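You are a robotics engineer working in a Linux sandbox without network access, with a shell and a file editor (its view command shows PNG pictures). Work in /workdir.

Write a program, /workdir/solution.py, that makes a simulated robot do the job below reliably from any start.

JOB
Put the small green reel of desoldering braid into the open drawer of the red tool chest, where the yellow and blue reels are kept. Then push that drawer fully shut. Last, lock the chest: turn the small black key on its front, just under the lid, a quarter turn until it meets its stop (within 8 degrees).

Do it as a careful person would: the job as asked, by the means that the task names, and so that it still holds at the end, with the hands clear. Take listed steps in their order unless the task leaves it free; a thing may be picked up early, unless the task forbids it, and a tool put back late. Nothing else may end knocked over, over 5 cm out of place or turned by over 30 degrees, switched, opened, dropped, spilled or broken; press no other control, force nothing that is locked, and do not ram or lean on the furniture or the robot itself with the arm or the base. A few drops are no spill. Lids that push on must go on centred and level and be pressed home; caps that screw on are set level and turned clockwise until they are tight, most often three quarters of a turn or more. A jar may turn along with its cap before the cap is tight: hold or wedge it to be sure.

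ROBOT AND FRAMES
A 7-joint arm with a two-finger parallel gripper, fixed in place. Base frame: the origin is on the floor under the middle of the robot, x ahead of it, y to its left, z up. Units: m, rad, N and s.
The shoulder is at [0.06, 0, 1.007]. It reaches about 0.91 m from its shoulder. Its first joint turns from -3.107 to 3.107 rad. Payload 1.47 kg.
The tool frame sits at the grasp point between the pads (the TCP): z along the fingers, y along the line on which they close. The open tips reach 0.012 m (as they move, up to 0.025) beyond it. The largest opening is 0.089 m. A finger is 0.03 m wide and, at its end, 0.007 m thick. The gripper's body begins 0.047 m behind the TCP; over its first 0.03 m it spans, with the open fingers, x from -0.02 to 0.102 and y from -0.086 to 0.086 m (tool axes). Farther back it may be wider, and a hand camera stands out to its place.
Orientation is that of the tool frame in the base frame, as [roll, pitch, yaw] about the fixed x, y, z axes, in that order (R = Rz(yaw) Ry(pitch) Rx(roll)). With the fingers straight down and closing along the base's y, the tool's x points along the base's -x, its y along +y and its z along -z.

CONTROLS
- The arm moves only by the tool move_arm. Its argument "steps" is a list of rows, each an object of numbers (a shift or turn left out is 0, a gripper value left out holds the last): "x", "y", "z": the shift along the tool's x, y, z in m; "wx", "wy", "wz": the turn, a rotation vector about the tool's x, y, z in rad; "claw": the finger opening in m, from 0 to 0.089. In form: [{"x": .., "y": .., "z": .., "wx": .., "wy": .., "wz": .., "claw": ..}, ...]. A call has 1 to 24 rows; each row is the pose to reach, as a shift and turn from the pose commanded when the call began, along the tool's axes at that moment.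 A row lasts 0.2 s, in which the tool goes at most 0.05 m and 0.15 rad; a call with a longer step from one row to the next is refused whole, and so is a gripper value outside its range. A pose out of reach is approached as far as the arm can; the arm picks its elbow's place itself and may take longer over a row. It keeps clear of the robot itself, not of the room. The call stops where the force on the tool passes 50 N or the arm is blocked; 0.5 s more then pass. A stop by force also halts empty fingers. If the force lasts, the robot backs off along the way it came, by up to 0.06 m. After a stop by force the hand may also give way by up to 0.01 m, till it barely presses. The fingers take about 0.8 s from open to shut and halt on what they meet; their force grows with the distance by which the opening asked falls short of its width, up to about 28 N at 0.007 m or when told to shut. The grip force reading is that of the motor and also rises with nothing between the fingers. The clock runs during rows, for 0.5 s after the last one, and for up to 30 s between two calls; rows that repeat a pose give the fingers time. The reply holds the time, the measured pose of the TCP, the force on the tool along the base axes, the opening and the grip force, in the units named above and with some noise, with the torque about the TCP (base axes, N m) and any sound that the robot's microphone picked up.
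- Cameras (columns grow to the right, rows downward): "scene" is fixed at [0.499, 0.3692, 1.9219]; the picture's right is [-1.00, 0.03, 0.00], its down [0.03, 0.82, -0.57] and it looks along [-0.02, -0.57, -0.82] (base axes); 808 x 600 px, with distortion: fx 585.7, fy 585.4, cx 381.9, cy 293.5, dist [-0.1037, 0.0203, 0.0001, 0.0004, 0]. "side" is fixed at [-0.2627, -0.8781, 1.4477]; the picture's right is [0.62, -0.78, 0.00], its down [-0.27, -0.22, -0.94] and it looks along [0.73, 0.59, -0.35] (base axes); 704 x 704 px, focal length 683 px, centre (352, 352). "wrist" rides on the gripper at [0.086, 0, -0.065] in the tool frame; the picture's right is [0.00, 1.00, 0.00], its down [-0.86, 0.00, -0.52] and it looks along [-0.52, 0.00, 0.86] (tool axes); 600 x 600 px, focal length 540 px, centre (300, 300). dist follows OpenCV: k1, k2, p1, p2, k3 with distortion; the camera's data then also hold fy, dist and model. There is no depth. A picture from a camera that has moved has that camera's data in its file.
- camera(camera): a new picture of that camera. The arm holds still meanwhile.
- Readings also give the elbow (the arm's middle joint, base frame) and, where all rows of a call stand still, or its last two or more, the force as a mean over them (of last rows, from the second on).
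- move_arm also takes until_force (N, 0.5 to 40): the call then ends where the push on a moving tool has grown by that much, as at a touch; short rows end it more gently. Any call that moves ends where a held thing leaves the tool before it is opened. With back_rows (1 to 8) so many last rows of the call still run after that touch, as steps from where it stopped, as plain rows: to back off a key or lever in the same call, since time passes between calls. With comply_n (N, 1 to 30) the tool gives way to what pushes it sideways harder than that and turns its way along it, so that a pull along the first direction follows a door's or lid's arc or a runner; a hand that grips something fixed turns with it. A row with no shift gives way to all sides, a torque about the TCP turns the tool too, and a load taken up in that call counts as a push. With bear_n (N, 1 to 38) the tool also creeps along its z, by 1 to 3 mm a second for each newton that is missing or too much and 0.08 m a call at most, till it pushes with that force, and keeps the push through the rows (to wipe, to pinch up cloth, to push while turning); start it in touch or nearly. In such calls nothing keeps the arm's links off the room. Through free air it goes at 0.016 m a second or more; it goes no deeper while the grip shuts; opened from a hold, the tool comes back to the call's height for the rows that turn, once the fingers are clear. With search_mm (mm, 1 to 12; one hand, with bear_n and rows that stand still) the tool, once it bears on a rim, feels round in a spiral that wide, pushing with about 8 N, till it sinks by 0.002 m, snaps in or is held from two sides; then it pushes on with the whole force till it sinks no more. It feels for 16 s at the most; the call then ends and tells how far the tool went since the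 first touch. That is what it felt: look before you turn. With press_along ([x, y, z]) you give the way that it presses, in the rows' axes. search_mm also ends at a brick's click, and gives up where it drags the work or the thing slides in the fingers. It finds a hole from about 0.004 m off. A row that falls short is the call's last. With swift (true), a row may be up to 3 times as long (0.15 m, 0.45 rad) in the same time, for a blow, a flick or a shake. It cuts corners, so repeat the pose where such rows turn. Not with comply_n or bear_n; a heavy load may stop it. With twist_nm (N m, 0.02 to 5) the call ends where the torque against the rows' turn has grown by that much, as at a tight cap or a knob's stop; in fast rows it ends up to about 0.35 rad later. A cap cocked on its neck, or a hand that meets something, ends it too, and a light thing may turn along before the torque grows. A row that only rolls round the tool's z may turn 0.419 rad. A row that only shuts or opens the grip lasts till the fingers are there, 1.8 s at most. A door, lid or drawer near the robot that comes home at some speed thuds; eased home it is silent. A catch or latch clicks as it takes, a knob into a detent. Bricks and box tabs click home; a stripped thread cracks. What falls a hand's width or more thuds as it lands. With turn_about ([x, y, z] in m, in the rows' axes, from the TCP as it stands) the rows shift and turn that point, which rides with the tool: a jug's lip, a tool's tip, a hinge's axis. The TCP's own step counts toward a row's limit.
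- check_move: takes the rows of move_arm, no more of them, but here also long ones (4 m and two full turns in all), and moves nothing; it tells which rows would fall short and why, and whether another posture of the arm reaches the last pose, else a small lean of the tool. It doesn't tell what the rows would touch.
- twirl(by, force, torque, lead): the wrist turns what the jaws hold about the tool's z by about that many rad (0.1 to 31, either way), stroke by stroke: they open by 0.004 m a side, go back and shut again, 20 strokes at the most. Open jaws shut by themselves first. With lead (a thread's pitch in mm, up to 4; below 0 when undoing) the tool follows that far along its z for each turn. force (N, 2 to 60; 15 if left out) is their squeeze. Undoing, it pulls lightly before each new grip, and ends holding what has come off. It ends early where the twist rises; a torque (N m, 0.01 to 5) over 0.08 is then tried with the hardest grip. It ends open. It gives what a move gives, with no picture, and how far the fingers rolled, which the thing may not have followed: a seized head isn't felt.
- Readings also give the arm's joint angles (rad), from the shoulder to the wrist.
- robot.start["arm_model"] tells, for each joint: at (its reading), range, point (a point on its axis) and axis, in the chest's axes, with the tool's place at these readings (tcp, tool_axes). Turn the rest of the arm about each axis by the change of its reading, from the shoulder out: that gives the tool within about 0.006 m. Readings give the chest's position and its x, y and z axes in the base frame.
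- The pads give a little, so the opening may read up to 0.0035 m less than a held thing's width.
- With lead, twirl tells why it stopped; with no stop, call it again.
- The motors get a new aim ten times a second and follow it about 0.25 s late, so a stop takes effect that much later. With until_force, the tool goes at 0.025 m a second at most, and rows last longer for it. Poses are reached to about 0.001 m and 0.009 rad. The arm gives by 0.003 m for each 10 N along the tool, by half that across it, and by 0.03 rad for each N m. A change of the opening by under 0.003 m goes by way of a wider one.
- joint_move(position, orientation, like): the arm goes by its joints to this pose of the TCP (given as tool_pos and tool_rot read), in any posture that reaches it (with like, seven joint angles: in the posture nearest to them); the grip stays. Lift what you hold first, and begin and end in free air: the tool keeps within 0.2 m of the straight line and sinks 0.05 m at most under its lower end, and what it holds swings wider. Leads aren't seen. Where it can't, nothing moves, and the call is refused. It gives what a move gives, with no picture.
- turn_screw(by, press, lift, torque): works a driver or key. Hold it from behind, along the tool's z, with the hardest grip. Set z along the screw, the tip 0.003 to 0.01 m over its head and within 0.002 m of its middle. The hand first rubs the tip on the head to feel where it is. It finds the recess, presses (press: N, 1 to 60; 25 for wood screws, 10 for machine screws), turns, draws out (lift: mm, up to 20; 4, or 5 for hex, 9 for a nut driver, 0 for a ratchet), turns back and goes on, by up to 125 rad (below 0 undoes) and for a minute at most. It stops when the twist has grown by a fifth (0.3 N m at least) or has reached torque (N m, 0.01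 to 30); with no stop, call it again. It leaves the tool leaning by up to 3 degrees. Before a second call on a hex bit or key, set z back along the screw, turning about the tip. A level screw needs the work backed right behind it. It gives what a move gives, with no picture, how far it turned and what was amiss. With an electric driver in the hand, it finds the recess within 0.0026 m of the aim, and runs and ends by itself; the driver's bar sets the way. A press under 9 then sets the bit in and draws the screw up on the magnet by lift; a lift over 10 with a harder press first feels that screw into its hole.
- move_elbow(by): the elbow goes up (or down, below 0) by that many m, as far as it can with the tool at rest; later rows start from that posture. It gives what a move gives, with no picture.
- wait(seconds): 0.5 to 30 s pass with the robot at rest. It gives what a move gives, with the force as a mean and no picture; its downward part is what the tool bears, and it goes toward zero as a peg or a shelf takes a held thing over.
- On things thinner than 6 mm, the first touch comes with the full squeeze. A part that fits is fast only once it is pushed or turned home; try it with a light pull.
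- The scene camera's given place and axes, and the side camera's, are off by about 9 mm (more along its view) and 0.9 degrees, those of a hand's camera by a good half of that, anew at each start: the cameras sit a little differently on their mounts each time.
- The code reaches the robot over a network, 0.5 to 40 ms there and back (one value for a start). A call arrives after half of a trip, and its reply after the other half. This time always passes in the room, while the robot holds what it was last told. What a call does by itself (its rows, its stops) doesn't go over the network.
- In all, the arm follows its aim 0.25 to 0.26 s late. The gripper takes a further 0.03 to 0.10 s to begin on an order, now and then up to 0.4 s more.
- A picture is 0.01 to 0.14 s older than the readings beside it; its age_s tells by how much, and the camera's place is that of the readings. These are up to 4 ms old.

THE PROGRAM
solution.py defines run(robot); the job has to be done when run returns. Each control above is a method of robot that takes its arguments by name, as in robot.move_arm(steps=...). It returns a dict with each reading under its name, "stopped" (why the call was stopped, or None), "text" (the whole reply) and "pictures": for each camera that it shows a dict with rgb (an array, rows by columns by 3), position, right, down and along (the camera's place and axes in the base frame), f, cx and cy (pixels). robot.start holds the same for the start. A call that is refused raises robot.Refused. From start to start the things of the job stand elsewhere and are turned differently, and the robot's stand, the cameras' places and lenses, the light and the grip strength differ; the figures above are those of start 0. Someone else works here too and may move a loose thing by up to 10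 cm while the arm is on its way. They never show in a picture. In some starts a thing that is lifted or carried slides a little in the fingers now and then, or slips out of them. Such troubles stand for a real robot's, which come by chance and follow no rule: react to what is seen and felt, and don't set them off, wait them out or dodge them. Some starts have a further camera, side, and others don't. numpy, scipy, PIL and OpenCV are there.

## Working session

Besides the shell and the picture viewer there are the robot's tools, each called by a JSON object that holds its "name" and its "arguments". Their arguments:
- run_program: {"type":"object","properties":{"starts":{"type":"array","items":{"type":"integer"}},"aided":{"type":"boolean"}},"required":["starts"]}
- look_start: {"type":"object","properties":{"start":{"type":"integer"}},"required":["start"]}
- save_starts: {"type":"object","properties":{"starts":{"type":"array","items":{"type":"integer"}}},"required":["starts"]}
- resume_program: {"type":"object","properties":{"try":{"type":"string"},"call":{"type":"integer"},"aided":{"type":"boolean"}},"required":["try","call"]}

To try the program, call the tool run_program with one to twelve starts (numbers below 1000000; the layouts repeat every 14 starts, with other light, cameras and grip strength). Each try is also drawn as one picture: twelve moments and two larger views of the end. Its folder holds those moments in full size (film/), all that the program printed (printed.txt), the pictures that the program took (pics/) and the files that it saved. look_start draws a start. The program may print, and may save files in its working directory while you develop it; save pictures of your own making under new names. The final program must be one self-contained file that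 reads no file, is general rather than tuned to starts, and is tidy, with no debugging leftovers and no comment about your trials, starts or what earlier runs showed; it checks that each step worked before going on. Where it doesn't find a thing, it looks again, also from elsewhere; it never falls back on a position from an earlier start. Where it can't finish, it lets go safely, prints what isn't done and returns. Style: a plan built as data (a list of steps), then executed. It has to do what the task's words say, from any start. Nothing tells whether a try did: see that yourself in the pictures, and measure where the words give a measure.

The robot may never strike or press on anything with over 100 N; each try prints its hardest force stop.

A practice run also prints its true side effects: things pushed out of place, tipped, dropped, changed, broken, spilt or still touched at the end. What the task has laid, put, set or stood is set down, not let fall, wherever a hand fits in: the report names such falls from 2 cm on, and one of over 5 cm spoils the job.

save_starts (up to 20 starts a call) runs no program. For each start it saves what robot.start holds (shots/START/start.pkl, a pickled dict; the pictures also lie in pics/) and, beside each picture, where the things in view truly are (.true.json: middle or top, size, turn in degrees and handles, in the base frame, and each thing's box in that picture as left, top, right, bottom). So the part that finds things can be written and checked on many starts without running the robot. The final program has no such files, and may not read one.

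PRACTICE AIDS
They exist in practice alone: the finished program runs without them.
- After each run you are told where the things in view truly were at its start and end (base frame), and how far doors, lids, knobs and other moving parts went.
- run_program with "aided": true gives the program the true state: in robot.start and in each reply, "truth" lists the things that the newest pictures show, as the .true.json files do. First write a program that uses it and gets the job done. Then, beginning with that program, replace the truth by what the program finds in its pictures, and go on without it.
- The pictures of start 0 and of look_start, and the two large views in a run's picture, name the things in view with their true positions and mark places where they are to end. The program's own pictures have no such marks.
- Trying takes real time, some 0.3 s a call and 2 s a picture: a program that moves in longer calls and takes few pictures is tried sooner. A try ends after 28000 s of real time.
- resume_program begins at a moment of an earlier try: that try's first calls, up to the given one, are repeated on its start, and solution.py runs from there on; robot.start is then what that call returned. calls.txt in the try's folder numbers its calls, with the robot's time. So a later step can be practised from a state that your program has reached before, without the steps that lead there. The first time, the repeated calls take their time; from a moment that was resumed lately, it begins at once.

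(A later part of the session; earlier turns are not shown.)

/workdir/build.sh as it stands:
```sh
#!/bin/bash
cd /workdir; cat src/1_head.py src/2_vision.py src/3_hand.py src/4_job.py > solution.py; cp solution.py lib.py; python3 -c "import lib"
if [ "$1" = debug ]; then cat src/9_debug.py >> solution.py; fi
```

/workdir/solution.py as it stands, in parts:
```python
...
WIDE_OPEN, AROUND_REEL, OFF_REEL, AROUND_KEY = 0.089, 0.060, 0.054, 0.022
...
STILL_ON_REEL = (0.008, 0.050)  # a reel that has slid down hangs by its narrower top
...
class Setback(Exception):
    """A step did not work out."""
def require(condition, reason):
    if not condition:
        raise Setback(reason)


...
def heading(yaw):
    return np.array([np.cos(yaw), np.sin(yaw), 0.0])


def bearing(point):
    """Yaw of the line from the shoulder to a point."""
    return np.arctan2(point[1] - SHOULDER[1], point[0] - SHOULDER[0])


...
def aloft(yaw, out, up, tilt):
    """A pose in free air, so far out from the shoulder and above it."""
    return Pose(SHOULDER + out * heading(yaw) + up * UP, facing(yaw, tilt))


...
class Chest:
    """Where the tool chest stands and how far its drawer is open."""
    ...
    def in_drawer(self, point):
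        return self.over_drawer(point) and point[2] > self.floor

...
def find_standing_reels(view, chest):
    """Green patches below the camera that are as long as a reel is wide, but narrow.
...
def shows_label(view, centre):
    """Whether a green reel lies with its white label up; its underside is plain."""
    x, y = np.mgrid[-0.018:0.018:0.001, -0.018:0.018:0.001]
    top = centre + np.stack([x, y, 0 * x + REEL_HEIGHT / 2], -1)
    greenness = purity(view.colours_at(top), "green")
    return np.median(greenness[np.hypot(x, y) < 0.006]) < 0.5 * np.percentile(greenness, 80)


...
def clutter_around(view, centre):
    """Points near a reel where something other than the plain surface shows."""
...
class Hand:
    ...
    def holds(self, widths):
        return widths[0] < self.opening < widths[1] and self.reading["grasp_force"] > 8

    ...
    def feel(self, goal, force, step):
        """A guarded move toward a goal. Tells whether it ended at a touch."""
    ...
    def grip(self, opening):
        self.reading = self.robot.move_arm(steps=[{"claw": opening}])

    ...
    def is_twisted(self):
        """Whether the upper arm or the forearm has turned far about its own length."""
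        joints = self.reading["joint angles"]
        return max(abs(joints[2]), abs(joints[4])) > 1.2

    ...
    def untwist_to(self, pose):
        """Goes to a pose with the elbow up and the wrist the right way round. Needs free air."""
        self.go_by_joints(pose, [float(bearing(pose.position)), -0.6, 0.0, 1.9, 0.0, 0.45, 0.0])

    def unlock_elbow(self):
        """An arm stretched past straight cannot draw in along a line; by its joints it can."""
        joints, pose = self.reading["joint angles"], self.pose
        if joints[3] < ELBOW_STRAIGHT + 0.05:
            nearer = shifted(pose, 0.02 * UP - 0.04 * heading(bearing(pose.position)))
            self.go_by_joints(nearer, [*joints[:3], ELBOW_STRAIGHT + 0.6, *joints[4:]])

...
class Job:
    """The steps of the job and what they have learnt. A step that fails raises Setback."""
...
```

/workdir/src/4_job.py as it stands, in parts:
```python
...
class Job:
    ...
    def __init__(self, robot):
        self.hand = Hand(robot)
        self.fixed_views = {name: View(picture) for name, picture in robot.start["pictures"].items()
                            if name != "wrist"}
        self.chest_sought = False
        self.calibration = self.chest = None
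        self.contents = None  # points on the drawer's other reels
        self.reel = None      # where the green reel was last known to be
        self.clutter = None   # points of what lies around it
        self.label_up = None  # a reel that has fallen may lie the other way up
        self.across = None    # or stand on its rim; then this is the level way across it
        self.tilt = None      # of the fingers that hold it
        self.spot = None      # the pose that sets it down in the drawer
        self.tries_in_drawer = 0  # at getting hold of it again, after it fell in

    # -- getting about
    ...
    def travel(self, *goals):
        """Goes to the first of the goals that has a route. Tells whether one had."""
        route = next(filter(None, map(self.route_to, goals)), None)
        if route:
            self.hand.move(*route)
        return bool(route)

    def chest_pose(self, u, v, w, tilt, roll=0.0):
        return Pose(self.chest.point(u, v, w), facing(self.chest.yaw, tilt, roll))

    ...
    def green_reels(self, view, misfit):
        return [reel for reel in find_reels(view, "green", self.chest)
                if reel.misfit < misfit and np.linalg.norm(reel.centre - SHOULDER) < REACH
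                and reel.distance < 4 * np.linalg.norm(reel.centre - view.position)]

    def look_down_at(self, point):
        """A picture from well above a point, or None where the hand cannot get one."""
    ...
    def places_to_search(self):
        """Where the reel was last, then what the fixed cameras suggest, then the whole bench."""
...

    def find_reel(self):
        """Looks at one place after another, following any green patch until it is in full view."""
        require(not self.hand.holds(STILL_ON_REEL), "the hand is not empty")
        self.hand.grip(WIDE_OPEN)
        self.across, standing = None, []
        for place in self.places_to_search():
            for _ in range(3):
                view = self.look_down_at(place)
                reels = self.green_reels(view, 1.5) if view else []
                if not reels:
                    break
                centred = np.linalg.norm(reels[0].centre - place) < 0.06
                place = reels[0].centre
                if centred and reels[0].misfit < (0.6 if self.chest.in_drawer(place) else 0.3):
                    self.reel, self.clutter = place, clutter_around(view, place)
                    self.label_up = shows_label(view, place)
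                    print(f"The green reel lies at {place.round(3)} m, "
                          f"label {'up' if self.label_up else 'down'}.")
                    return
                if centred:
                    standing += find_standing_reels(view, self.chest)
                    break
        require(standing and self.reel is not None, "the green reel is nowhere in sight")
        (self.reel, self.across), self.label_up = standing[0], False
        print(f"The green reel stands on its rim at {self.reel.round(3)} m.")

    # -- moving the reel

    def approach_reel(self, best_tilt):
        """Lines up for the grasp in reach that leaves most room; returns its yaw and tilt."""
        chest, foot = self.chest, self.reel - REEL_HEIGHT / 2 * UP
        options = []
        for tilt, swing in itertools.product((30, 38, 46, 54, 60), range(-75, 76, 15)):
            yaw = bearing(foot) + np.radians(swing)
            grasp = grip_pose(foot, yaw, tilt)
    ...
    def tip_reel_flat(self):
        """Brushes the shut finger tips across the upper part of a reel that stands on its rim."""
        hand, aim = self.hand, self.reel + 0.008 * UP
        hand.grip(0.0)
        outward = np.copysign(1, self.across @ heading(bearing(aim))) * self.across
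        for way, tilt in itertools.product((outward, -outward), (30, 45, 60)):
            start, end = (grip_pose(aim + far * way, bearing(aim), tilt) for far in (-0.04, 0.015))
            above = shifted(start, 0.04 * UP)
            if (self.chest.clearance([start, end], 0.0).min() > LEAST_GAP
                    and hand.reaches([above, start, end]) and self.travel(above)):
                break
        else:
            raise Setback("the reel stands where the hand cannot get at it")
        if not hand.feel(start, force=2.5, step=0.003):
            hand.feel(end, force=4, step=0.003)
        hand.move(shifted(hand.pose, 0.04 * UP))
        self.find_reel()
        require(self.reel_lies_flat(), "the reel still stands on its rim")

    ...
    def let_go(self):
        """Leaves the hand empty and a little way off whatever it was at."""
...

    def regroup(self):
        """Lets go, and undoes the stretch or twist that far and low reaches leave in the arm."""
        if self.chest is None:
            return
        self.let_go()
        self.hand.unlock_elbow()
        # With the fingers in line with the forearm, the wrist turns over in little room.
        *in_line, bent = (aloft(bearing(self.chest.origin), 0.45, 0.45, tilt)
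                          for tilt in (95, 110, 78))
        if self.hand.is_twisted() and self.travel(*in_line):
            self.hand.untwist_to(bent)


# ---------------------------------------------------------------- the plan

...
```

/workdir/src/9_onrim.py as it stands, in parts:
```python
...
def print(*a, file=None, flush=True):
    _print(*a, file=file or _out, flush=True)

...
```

```bash
cd /workdir && for d in $(ls -d runs/052_*); do echo "== $d"; cut -c1-140 $d/scatter.txt; done
```

```text
== runs/052_start2
The chest's lock is at [0.504 0.43  1.231] m; its drawer is open by 0.153 m.
The green reel lies at [0.676 0.026 0.906] m, label up.
Could not HARNESS stand: HARNESS stood it up 135 -30.
The green reel lies at [0.553 0.148 0.906] m, label down.
The green reel lies at [0.552 0.164 0.906] m, label up.
Could not HARNESS stand: HARNESS stood it up 100 -34.
The green reel lies at [0.558 0.165 0.906] m, label down.
The green reel lies at [0.553 0.158 0.906] m, label up.
Could not HARNESS stand: HARNESS stood it up 170 -26.
The green reel lies at [0.524 0.163 0.906] m, label down.
The green reel lies at [0.553 0.168 0.906] m, label up.
Could not HARNESS stand: HARNESS stood it up 135 -22.
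The green reel lies at [0.553 0.158 0.906] m, label down.
The green reel lies at [0.554 0.156 0.906] m, label up.
The green reel lies in the drawer.
Done: the reel is in the drawer, the drawer is shut and the chest is locked.
== runs/052_start8
The chest's lock is at [ 0.535 -0.54   1.231] m; its drawer is open by 0.150 m.
The green reel lies at [-0.011 -0.792  0.906] m, label up.
Could not HARNESS stand: HARNESS stood it up 135 -30.
The green reel lies at [ 0.261 -0.596  0.906] m, label down.
The green reel lies at [ 0.267 -0.592  0.906] m, label up.
Could not HARNESS stand: HARNESS stood it up 100 -34.
The green reel lies at [ 0.272 -0.603  0.906] m, label down.
The green reel lies at [ 0.268 -0.593  0.906] m, label up.
Could not HARNESS stand: HARNESS stood it up 170 -26.
The green reel lies at [ 0.273 -0.577  0.906] m, label down.
The green reel lies at [ 0.264 -0.589  0.906] m, label up.
Could not HARNESS stand: HARNESS stood it up 135 -22.
The green reel lies at [ 0.26  -0.589  0.906] m, label down.
The green reel lies at [ 0.266 -0.59   0.906] m, label up.
The green reel lies in the drawer.
Done: the reel is in the drawer, the drawer is shut and the chest is locked.
```

```bash
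cd /workdir && cat > src/9_resume_rim.py <<'EOF'

def _init(self, robot):
    robot.start = dict(robot.start, pictures={})
    _old_init(self, robot)
    self.fixed_views = {"scene": None, "side": None}
    self.chest = Chest([0.535, -0.539, 1.231], np.radians(-45), 0.15)
    self.reel = np.array([0.27, -0.59, 0.906])
_old_init, Job.__init__ = Job.__init__, _init
PLAN = PLAN[1:]
EOF
./build.sh debug && cat src/9_resume_rim.py >> solution.py
```

```text
(no output)
```

{"name": "resume_program", "arguments": {"try": "050_start8", "call": 43}}

```text
start 8: the program ran to its end; ended at 780 s after 1285 calls; force stops 0; side effects: wick tipped; picture: runs/053_start8/film.png
truly, at the start (base frame, m): desoldering braid middle [-0.01, -0.791, 0.905], turned -139.0 degrees; inside of the tool chest braid drawer top [0.564, -0.497, 1.114], turned -135.0 degrees; tool chest braid drawer middle [0.544, -0.477, 1.122], slid to 0.15 (shut 0.0, open 0.212); tool chest lock key middle [0.523, -0.527, 1.231], turned to 0.0 degrees (shut 0.0, open 90.0); desoldering braid middle [0.531, -0.464, 1.119], turned -125.0 degrees
truly, at the end (base frame, m): desoldering braid middle [0.406, -0.581, 0.92], turned 86.0 degrees; inside of the tool chest braid drawer top [0.564, -0.497, 1.114], turned -135.0 degrees; tool chest braid drawer middle [0.544, -0.477, 1.122], slid to 0.15 (shut 0.0, open 0.212); tool chest lock key middle [0.523, -0.527, 1.231], turned to 0.0 degrees (shut 0.0, open 90.0); desoldering braid middle [0.531, -0.464, 1.119], turned -125.0 degrees; desoldering braid middle [0.587, -0.404, 1.119], turned -141.0 degrees
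truly, parts that move: tool chest braid drawer slides from 0 (shut) to 212 (open) mm: 150 at the start, 150 to 150 on the way, 150 at the end; tool chest lock key turns from 0 (shut) to 90 (open) degrees: 0 at the start, 0 to 0 on the way, 0 at the end; tool chest tweezers drawer slides from 0 (shut) to 212 (open) mm: 0 at the start, 0 to 0 on the way, 0 at the end; tool chest lid turns from 0 (shut) to 95 (open) degrees: -0 at the start, -0 to -0 on the way, -0 at the end; tool chest drivers drawer slides from 0 (shut) to 212 (open) mm: 0 at the start, 0 to 0 on the way, 0 at the end; tool chest flux drawer slides from 0 (shut) to 212 (open) mm: 0 at the start, 0 to 0 on the way, 0 at the end; tool chest stubs drawer slides from 0 (shut) to 212 (open) mm: 0 at the start, 0 to 0 on the way, 0 at the end; tool chest boards drawer slides from 0 (shut) to 212 (open) mm: 0 at the start, 0 to 0 on the way, 0 at the end
The chest's lock is at [ 0.534 -0.539  1.232] m; its drawer is open by 0.150 m.
The green reel stands on its rim at [ 0.278 -0.59   0.924] m.
The green reel stands on its rim at [ 0.284 -0.59   0.924] m.
Could not tip the reel off its rim: the reel still stands on its rim.
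The green reel stands on its rim at [ 0.283 -0.591  0.924] m.
The green reel stands on its rim at [ 0.313 -0.588  0.924] m.
Could not tip the reel off its rim: the reel still stands on its rim.
The green reel stands on its rim at [ 0.312 -0.589  0.924] m.
The green reel stands on its rim at [ 0.341 -0.585  0.924] m.
Could not tip the reel off its rim: the reel still stands on its rim.
The green reel stands on its rim at [ 0.341 -0.585  0.924] m.
The green reel stands on its rim at [ 0.373 -0.583  0.924] m.
Could not tip the reel off its rim: the reel still stands on its rim.
The green reel stands on its rim at [ 0.372 -0.583  0.924] m.
The green reel stands on its rim at [ 0.405 -0.581  0.924] m.
Could not tip the reel off its rim: the reel still stands on its rim.
Could not find the green reel: the green reel is nowhere in sight.
Could not find the green reel: the green reel is nowhere in sight.
Could not find the green reel: the green reel is nowhere in sight.
Could not get the hand clear: the arm fell short.
Could not find the green reel: the green reel is nowhere in sight.
Could not find the green reel: the green reel is nowhere in sight.
Could not find the green reel: the green reel is nowhere in sight.
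Not done: find the green reel; tip the reel off its rim; turn the reel label up; pick up the reel; carry the reel to the drawer; set the reel down there; see that the reel lies in the drawer; push the drawer shut; take hold of the key; turn the key to its stop; let go of the key; stand clear
```

```bash
cd /workdir && python3 - <<'EOF'
p='src/4_job.py'
s=open(p).read()
def rep(a,b):
    global s
    assert s.count(a)==1,a
    s=s.replace(a,b)
rep('''        """Brushes the shut finger tips across the upper part of a reel that stands on its rim."""
''','''        """Brushes the shut finger tips across the upper part of a reel that stands on its rim.

        It leans and topples only toward its lean, so each nudge goes against the one before.
        """
''')
rep('''        outward = np.copysign(1, self.across @ heading(bearing(aim))) * self.across
        for way, tilt in itertools.product((outward, -outward), (30, 45, 60)):
''','''        first = -np.copysign(1, self.across @ self.nudge) * self.across
        for way, tilt in itertools.product((first, -first), (30, 45, 60)):
''')
rep('''        if not hand.feel(start, force=2.5, step=0.003):
''','''        self.nudge = way
        if not hand.feel(start, force=2.5, step=0.003):
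''')
rep('''        self.across = None    # or stand on its rim; then this is the level way across it
''','''        self.across = None    # or stand on its rim; then this is the level way across it
        self.nudge = heading(0.0)  # the way in which it was last nudged
''')
open(p,'w').write(s)
EOF
./build.sh debug && cat src/9_resume_rim.py >> solution.py
```

```text
(no output)
```

{"name": "resume_program", "arguments": {"try": "050_start8", "call": 43}}

```text
start 8: the program ran to its end; ended at 252 s after 175 calls; force stops 0; side effects: none; picture: runs/054_start8/film.png
truly, at the start (base frame, m): desoldering braid middle [-0.01, -0.791, 0.905], turned -139.0 degrees; inside of the tool chest braid drawer top [0.564, -0.497, 1.114], turned -135.0 degrees; tool chest braid drawer middle [0.544, -0.477, 1.122], slid to 0.15 (shut 0.0, open 0.212); tool chest lock key middle [0.523, -0.527, 1.231], turned to 0.0 degrees (shut 0.0, open 90.0); desoldering braid middle [0.531, -0.464, 1.119], turned -125.0 degrees
truly, at the end (base frame, m): desoldering braid middle [0.575, -0.615, 1.119], turned -46.0 degrees; tool chest braid drawer middle [0.65, -0.583, 1.122], slid to -0.0 (shut 0.0, open 0.212); tool chest lock key middle [0.523, -0.527, 1.231], turned to 90.0 degrees (shut 0.0, open 90.0); tweezers middle [0.638, -0.564, 1.168], turned -136.0 degrees; tool chest tweezers drawer middle [0.65, -0.583, 1.171], slid to 0.0 (shut 0.0, open 0.212); desoldering braid middle [0.637, -0.57, 1.119], turned -125.0 degrees; tool chest lid middle [0.574, -0.705, 1.29], turned to -0.0 degrees (shut 0.0, open 95.0); precision screwdriver middle [0.522, -0.653, 1.065], turned -134.0 degrees; desoldering braid middle [0.693, -0.509, 1.119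], turned -141.0 degrees; tool chest drivers drawer middle [0.549, -0.68, 1.067], slid to 0.0 (shut 0.0, open 0.212); tool chest flux drawer middle [0.452, -0.782, 1.171], slid to 0.0 (shut 0.0, open 0.212); desoldering braid middle [0.707, -0.635, 1.119], turned -129.0 degrees; tool chest stubs drawer middle [0.452, -0.782, 1.122], slid to 0.0 (shut 0.0, open 0.212); tool chest boards drawer middle [0.549, -0.68, 1.006], slid to 0.0 (shut 0.0, open 0.212); desoldering braid middle [0.766, -0.575, 1.119], turned -136.0 degrees; flux pen middle [0.54, -0.286, 0.908], turned -55.0 degrees
truly, parts that move: tool chest braid drawer slides from 0 (shut) to 212 (open) mm: 150 at the start, -0 to 166.3 on the way, -0 at the end; tool chest lock key turns from 0 (shut) to 90 (open) degrees: 0 at the start, 0 to 90 on the way, 90 at the end; tool chest stubs drawer slides from 0 (shut) to 212 (open) mm: 0 at the start, 0 to 0 on the way, 0 at the end; tool chest flux drawer slides from 0 (shut) to 212 (open) mm: 0 at the start, 0 to 0 on the way, 0 at the end; tool chest drivers drawer slides from 0 (shut) to 212 (open) mm: 0 at the start, 0 to 0 on the way, 0 at the end; tool chest boards drawer slides from 0 (shut) to 212 (open) mm: 0 at the start, 0 to 0 on the way, 0 at the end; tool chest spools drawer slides from 0 (shut) to 212 (open) mm: 0 at the start, 0 to 0 on the way, 0 at the end; tool chest tweezers drawer slides from 0 (shut) to 212 (open) mm: 0 at the start, 0 to 0 on the way, 0 at the end
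The chest's lock is at [ 0.535 -0.54   1.231] m; its drawer is open by 0.150 m.
The green reel stands on its rim at [ 0.278 -0.59   0.923] m.
Could not tip the reel off its rim: stopped in row 11: the arm was blocked; the commanded pose is now the measured one.
The green reel lies at [ 0.268 -0.587  0.906] m, label down.
The green reel lies at [ 0.266 -0.589  0.906] m, label up.
The green reel lies in the drawer.
The drawer is shut.
The key stands at its stop, turned by 88 degrees.
Done: the reel is in the drawer, the drawer is shut and the chest is locked.
```

```bash
cd /workdir && grep -n "blocked" runs/054_start8/log.txt | cut -c1-80; python3 - <<'EOF'
import re
L=open('/workdir/runs/054_start8/log.txt').read().splitlines()
i=[k for k,l in enumerate(L) if 'blocked' in l][0]
for l in L[max(0,i-62):i+14]:
    if 'check_move' in l or 'camera' in l[:12]: continue
    l=re.sub(r"'grip_width.*?'grasp_force': [\d.]+, ","",l)
    print(l[:330])
EOF
```

```text
90:90 move_arm {'steps': 21, 'until_force': 4} go<feel<tip_reel_flat<attempt {'c
29 move_arm {'steps': 13} go<follow<move<travel {'clock': 86.5, 'tool_pos': [0.4486, -0.4273, 1.2899], 'wrist_force': [-0.2, -0.1, 0.5], 'joint angles': [0.152, -0.068, -0.944, 1.436, -0.042, 1.079, -0.023]}
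32 move_arm {'steps': 12} go<follow<move<travel {'clock': 89.5, 'tool_pos': [0.2638, -0.5617, 1.1047], 'wrist_force': [0.6, 0.4, 0.3], 'joint angles': [-0.019, 0.049, -1.225, 1.831, 0.072, 0.77, -0.044]}
35 move_arm {'steps': 3} go<follow<move<travel {'clock': 90.7, 'tool_pos': [0.2285, -0.5635, 1.1069], 'wrist_force': [-0.5, 0.7, 0.5], 'joint angles': [-0.023, -0.045, -1.236, 1.861, -0.07, 0.773, 0.045]}
38 move_arm {'steps': 7} go<follow<move<travel {'clock': 92.7, 'tool_pos': [0.0941, -0.7045, 1.1078], 'wrist_force': [-0.6, -0.1, 0.6], 'joint angles': [-0.869, 0.604, -0.995, 1.257, 0.654, 1.033, -0.318]}
46 move_arm {'steps': 6} go<follow<move<travel {'clock': 94.6, 'tool_pos': [-0.0329, -0.7968, 1.0897], 'wrist_force': [1.0, -0.4, 0.2], 'joint angles': [-1.216, 0.827, -0.859, 1.058, 0.867, 0.733, -0.387]}
59 move_arm {'steps': 8} go<follow<move<travel {'clock': 97.0, 'tool_pos': [0.1651, -0.8345, 1.0594], 'wrist_force': [-0.3, -0.1, -0.9], 'joint angles': [-1.038, 0.902, -0.654, 1.091, 1.068, 0.309, -0.623]}
77 move_arm {'steps': 10} go<follow<move<travel {'clock': 99.8, 'tool_pos': [-0.1406, -0.8504, 1.0099], 'wrist_force': [1.0, 0.5, -0.3], 'joint angles': [-1.532, 1.176, -0.527, 0.661, 2.445, 0.054, -1.96]}
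80 move_arm {'steps': 19} go<follow<move<travel {'clock': 104.2, 'tool_pos': [0.336, -0.3861, 1.0621], 'wrist_force': [-0.5, 0.4, -0.1], 'joint angles': [-0.958, -0.353, 0.147, 2.327, 2.538, -0.155, -2.433]}
83 move_arm {'steps': 6} go<follow<move<travel {'clock': 106.0, 'tool_pos': [0.4485, -0.273, 1.0625], 'wrist_force': [0.2, -0.9, 0.3], 'joint angles': [-0.611, -0.358, 0.154, 2.342, 2.452, -0.148, -2.342]}
85 move_arm {'steps': 1} grip<tip_reel_flat<attempt<<module> {'clock': 107.6, 'tool_pos': [0.4484, -0.273, 1.0624], 'wrist_force': [-0.4, 0.0, 0.5], 'joint angles': [-0.611, -0.358, 0.154, 2.342, 2.452, -0.148, -2.342]}
88 move_arm {'steps': 17} go<follow<move<travel {'clock': 111.5, 'tool_pos': [0.315, -0.5873, 0.9966], 'wrist_force': [-0.2, 0.0, -0.6], 'joint angles': [1.538, -1.011, -1.794, 0.986, 1.868, -1.267, -2.538]}
89 move_arm {'steps': 15, 'until_force': 2.5} go<feel<tip_reel_flat<attempt {'clock': 115.0, 'tool_pos': [0.3179, -0.5909, 0.9651], 'wrist_force': [0.3, -0.3, 0.7], 'joint angles': [1.499, -1.031, -1.808, 1.1, 1.826, -1.197, -2.459]}
90 move_arm {'steps': 21, 'until_force': 4} go<feel<tip_reel_flat<attempt {'clock': 117.7, 'tool_pos': [0.298, -0.5856, 0.9641], 'wrist_force': [0.8, 0.1, 0.0], 'stopped': 'stopped in row 11: the arm was blocked; the commanded pose is now the measured one', 'joint angles': [1.401, -0.988, -1.805, 1.213, 1.871, -1.154, -2.457]}
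92 move_arm {'steps': 18} go<follow<move<travel {'clock': 121.9, 'tool_pos': [0.3585, -0.3394, 1.4558], 'wrist_force': [-0.4, 0.3, 0.4], 'joint angles': [0.363, -0.588, -0.424, 1.758, 1.559, -0.792, -1.974]}
93 joint_move {'position': [0.357234676720626, -0.3378632074594465, 1.4569999999999999], 'like': [-0.8492831870263035, -0.6, 0.0, 1.9, 0.0, 0.45, 0.0], 'orientation': [-3.1415926535897922, -1.361356816555577, -0.8492831870263038]} go_by_joints<untwist_to<regroup<attempt {'clock': 124.8, 'tool_pos': [0.357, -0.3382, 1.4565], 'wri
94 move_arm {'steps': 1} grip<find_reel<attempt<<module> {'clock': 126.7, 'tool_pos': [0.3575, -0.3375, 1.4574], 'wrist_force': [-0.3, 0.8, -0.4], 'joint angles': [-0.841, -0.599, -0.003, 1.932, -0.017, 0.449, 0.012]}
96 move_arm {'steps': 13} go<follow<move<travel {'clock': 129.9, 'tool_pos': [0.2651, -0.5542, 1.1215], 'wrist_force': [-0.1, -0.9, 0.7], 'joint angles': [-0.951, -0.007, -0.267, 1.81, 0.002, 0.815, -0.005]}
98 move_arm {'steps': 1} grip<pick_reel<turn_reel_over<attempt {'clock': 131.1, 'tool_pos': [0.2652, -0.5542, 1.1216], 'wrist_force': [-0.3, -0.3, 0.2], 'joint angles': [-0.949, -0.007, -0.267, 1.81, 0.002, 0.815, -0.005]}
101 move_arm {'steps': 7} go<follow<move<travel {'clock': 133.0, 'tool_pos': [0.2546, -0.5497, 0.9601], 'wrist_force': [-0.1, 0.8, 0.8], 'joint angles': [-0.972, 0.187, -0.29, 2.478, -0.093, -0.564, 0.11]}
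103 move_arm {'steps': 5} go<follow<move<pick_reel {'clock': 134.6, 'tool_pos': [0.2649, -0.5791, 0.9401], 'wrist_force': [-0.3, 0.3, -0.2], 'joint angles': [-1.056, 0.318, -0.209, 2.363, -0.098, -0.581, 0.126]}
```

View /workdir/runs/054_start8/film.png

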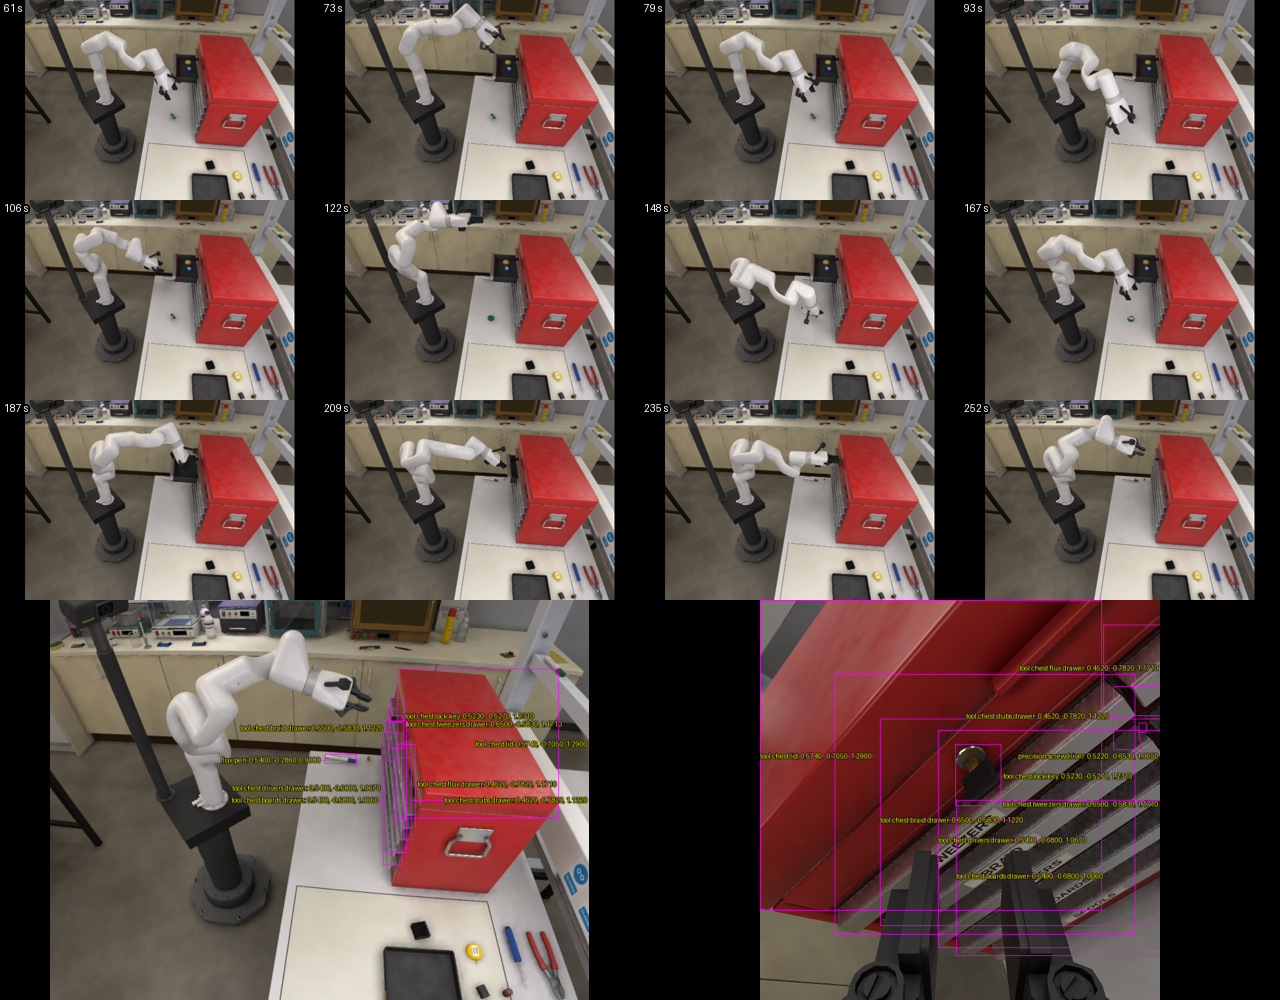

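```bash
cd /workdir && python3 - <<'EOF'
p='src/4_job.py'
s=open(p).read()
def rep(a,b):
    global s
    assert s.count(a)==1,a
    s=s.replace(a,b)
i=s.index('    def find_reel(self):'); j=s.index('    # -- moving the reel')
s=s[:i]+'''    def note_lying_reel(self, view, reel):
        if reel.misfit > (0.6 if self.chest.in_drawer(reel.centre) else 0.3):
            return False
        self.reel, self.across = reel.centre, None
        self.clutter, self.label_up = clutter_around(view, self.reel), shows_label(view, self.reel)
        print(f"The green reel lies at {self.reel.round(3)} m, "
              f"label {'up' if self.label_up else 'down'}.")
        return True

    def note_standing_reel(self, view):
        """Only close to where the reel has fallen is a narrow green patch taken for it."""
        for middle, across in find_standing_reels(view, self.chest):
            if self.reel is not None and np.linalg.norm((middle - self.reel)[:2]) < 0.25:
                self.reel, self.across, self.label_up = middle, across, False
                print(f"The green reel stands on its rim at {middle.round(3)} m.")
                return True
        return False

    def finds_reel_near(self, place):
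        """Follows any green patch near a place until it is in full view."""
        for _ in range(3):
            view = self.look_down_at(place)
            reels = self.green_reels(view, 1.5) if view else []
            if not reels:
                break
            if np.linalg.norm(reels[0].centre - place) < 0.06:
                return self.note_lying_reel(view, reels[0]) or self.note_standing_reel(view)
            place = reels[0].centre
        return False

    def find_reel(self):
        require(not self.hand.holds(STILL_ON_REEL), "the hand is not empty")
        self.hand.grip(WIDE_OPEN)
        for place in self.places_to_search():
            if self.finds_reel_near(place):
                return
            self.straighten_arm()
        raise Setback("the green reel is nowhere in sight")

'''+s[j:]
i=s.index('    def regroup(self):'); j=s.index('# ---------------------------------------------------------------- the plan')
s=s[:i]+'''    def regroup(self):
        if self.chest is not None:
            self.let_go()
            self.straighten_arm()


'''+s[j:]
rep('''    def chest_pose(self, u, v, w, tilt, roll=0.0):
''','''    def straighten_arm(self):
        """Undoes the stretch or twist that far and low reaches leave in the arm."""
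        self.hand.unlock_elbow()
        # With the fingers in line with the forearm, the wrist turns over in little room.
        *in_line, bent = (aloft(bearing(self.chest.origin), 0.45, 0.45, tilt)
                          for tilt in (95, 110, 78))
        if self.hand.is_twisted() and self.travel(*in_line):
            self.hand.untwist_to(bent)

    def chest_pose(self, u, v, w, tilt, roll=0.0):
''')
rep('''        self.across = None    # or stand on its rim; then this is the level way across it
        self.nudge = heading(0.0)  # the way in which it was last nudged
''','''        self.across = None    # or stand on its rim; then this is the level way across it
''')
rep('''        self.tries_in_drawer = 0  # at getting hold of it again, after it fell in
''','''        self.nudge = heading(0.0)  # the way in which a standing reel was last nudged
        self.tries_in_drawer = 0   # at getting hold of a reel again that fell in
''')
open(p,'w').write(s)
EOF
./build.sh && awk 'length>100' solution.py; ./build.sh debug && cat src/9_resume_rim.py >> solution.py
```

```text
(no output)
```

{"name": "resume_program", "arguments": {"try": "050_start8", "call": 43}}

```text
start 8: the program ran to its end; ended at 220 s after 108 calls; force stops 0; side effects: none; picture: runs/055_start8/film.png
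truly, at the start (base frame, m): desoldering braid middle [-0.01, -0.791, 0.905], turned -139.0 degrees; inside of the tool chest braid drawer top [0.564, -0.497, 1.114], turned -135.0 degrees; tool chest braid drawer middle [0.544, -0.477, 1.122], slid to 0.15 (shut 0.0, open 0.212); tool chest lock key middle [0.523, -0.527, 1.231], turned to 0.0 degrees (shut 0.0, open 90.0); desoldering braid middle [0.531, -0.464, 1.119], turned -125.0 degrees
truly, at the end (base frame, m): desoldering braid middle [0.562, -0.602, 1.119], turned 178.0 degrees; tool chest braid drawer middle [0.65, -0.583, 1.122], slid to -0.0 (shut 0.0, open 0.212); tool chest lock key middle [0.523, -0.527, 1.231], turned to 90.0 degrees (shut 0.0, open 90.0); tweezers middle [0.638, -0.564, 1.168], turned -136.0 degrees; tool chest tweezers drawer middle [0.65, -0.583, 1.171], slid to 0.0 (shut 0.0, open 0.212); desoldering braid middle [0.637, -0.57, 1.119], turned -125.0 degrees; tool chest lid middle [0.574, -0.705, 1.29], turned to -0.0 degrees (shut 0.0, open 95.0); precision screwdriver middle [0.522, -0.653, 1.065], turned -134.0 degrees; desoldering braid middle [0.693, -0.51, 1.119], turned -141.0 degrees; tool chest drivers drawer middle [0.549, -0.68, 1.067], slid to 0.0 (shut 0.0, open 0.212); tool chest flux drawer middle [0.452, -0.782, 1.171], slid to 0.0 (shut 0.0, open 0.212); desoldering braid middle [0.707, -0.635, 1.119], turned -129.0 degrees; tool chest stubs drawer middle [0.452, -0.782, 1.122], slid to 0.0 (shut 0.0, open 0.212); tool chest boards drawer middle [0.549, -0.68, 1.006], slid to 0.0 (shut 0.0, open 0.212); desoldering braid middle [0.766, -0.576, 1.119], turned -136.0 degrees; flux pen middle [0.54, -0.286, 0.908], turned -55.0 degrees
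truly, parts that move: tool chest braid drawer slides from 0 (shut) to 212 (open) mm: 150 at the start, -0 to 150 on the way, -0 at the end; tool chest lock key turns from 0 (shut) to 90 (open) degrees: 0 at the start, 0 to 90 on the way, 90 at the end; tool chest stubs drawer slides from 0 (shut) to 212 (open) mm: 0 at the start, 0 to 0 on the way, 0 at the end; tool chest flux drawer slides from 0 (shut) to 212 (open) mm: 0 at the start, 0 to 0 on the way, 0 at the end; tool chest drivers drawer slides from 0 (shut) to 212 (open) mm: 0 at the start, 0 to 0 on the way, 0 at the end; tool chest boards drawer slides from 0 (shut) to 212 (open) mm: 0 at the start, 0 to 0 on the way, 0 at the end; tool chest spools drawer slides from 0 (shut) to 212 (open) mm: 0 at the start, 0 to 0 on the way, 0 at the end; tool chest tweezers drawer slides from 0 (shut) to 212 (open) mm: 0 at the start, 0 to 0 on the way, 0 at the end
The chest's lock is at [ 0.535 -0.539  1.231] m; its drawer is open by 0.150 m.
The green reel stands on its rim at [ 0.278 -0.59   0.923] m.
The green reel lies at [ 0.268 -0.594  0.906] m, label down.
The green reel lies at [ 0.264 -0.591  0.906] m, label up.
The green reel lies in the drawer.
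The drawer is shut.
The key stands at its stop, turned by 90 degrees.
Done: the reel is in the drawer, the drawer is shut and the chest is locked.
```

```bash
cd /workdir && cat > src/9_blind.py <<'EOF'

_near, _find = Job.finds_reel_near, Job.find_reel
_round = [0]
def _blind_near(self, place):
    if _round[0] == 1:
        self.look_down_at(place)
        return False
    return _near(self, place)
def _counted(self):
    _round[0] += 1
    if _round[0] == 2:
        self.fixed_views = {}
    _find(self)
Job.finds_reel_near = _blind_near
PLAN = [s._replace(action=_counted if s.action is _find else s.action,
                   again_from=_counted if s.again_from is _find else s.again_from) for s in PLAN]
EOF
./build.sh debug && cat src/9_blind.py >> solution.py
```

```text
(no output)
```

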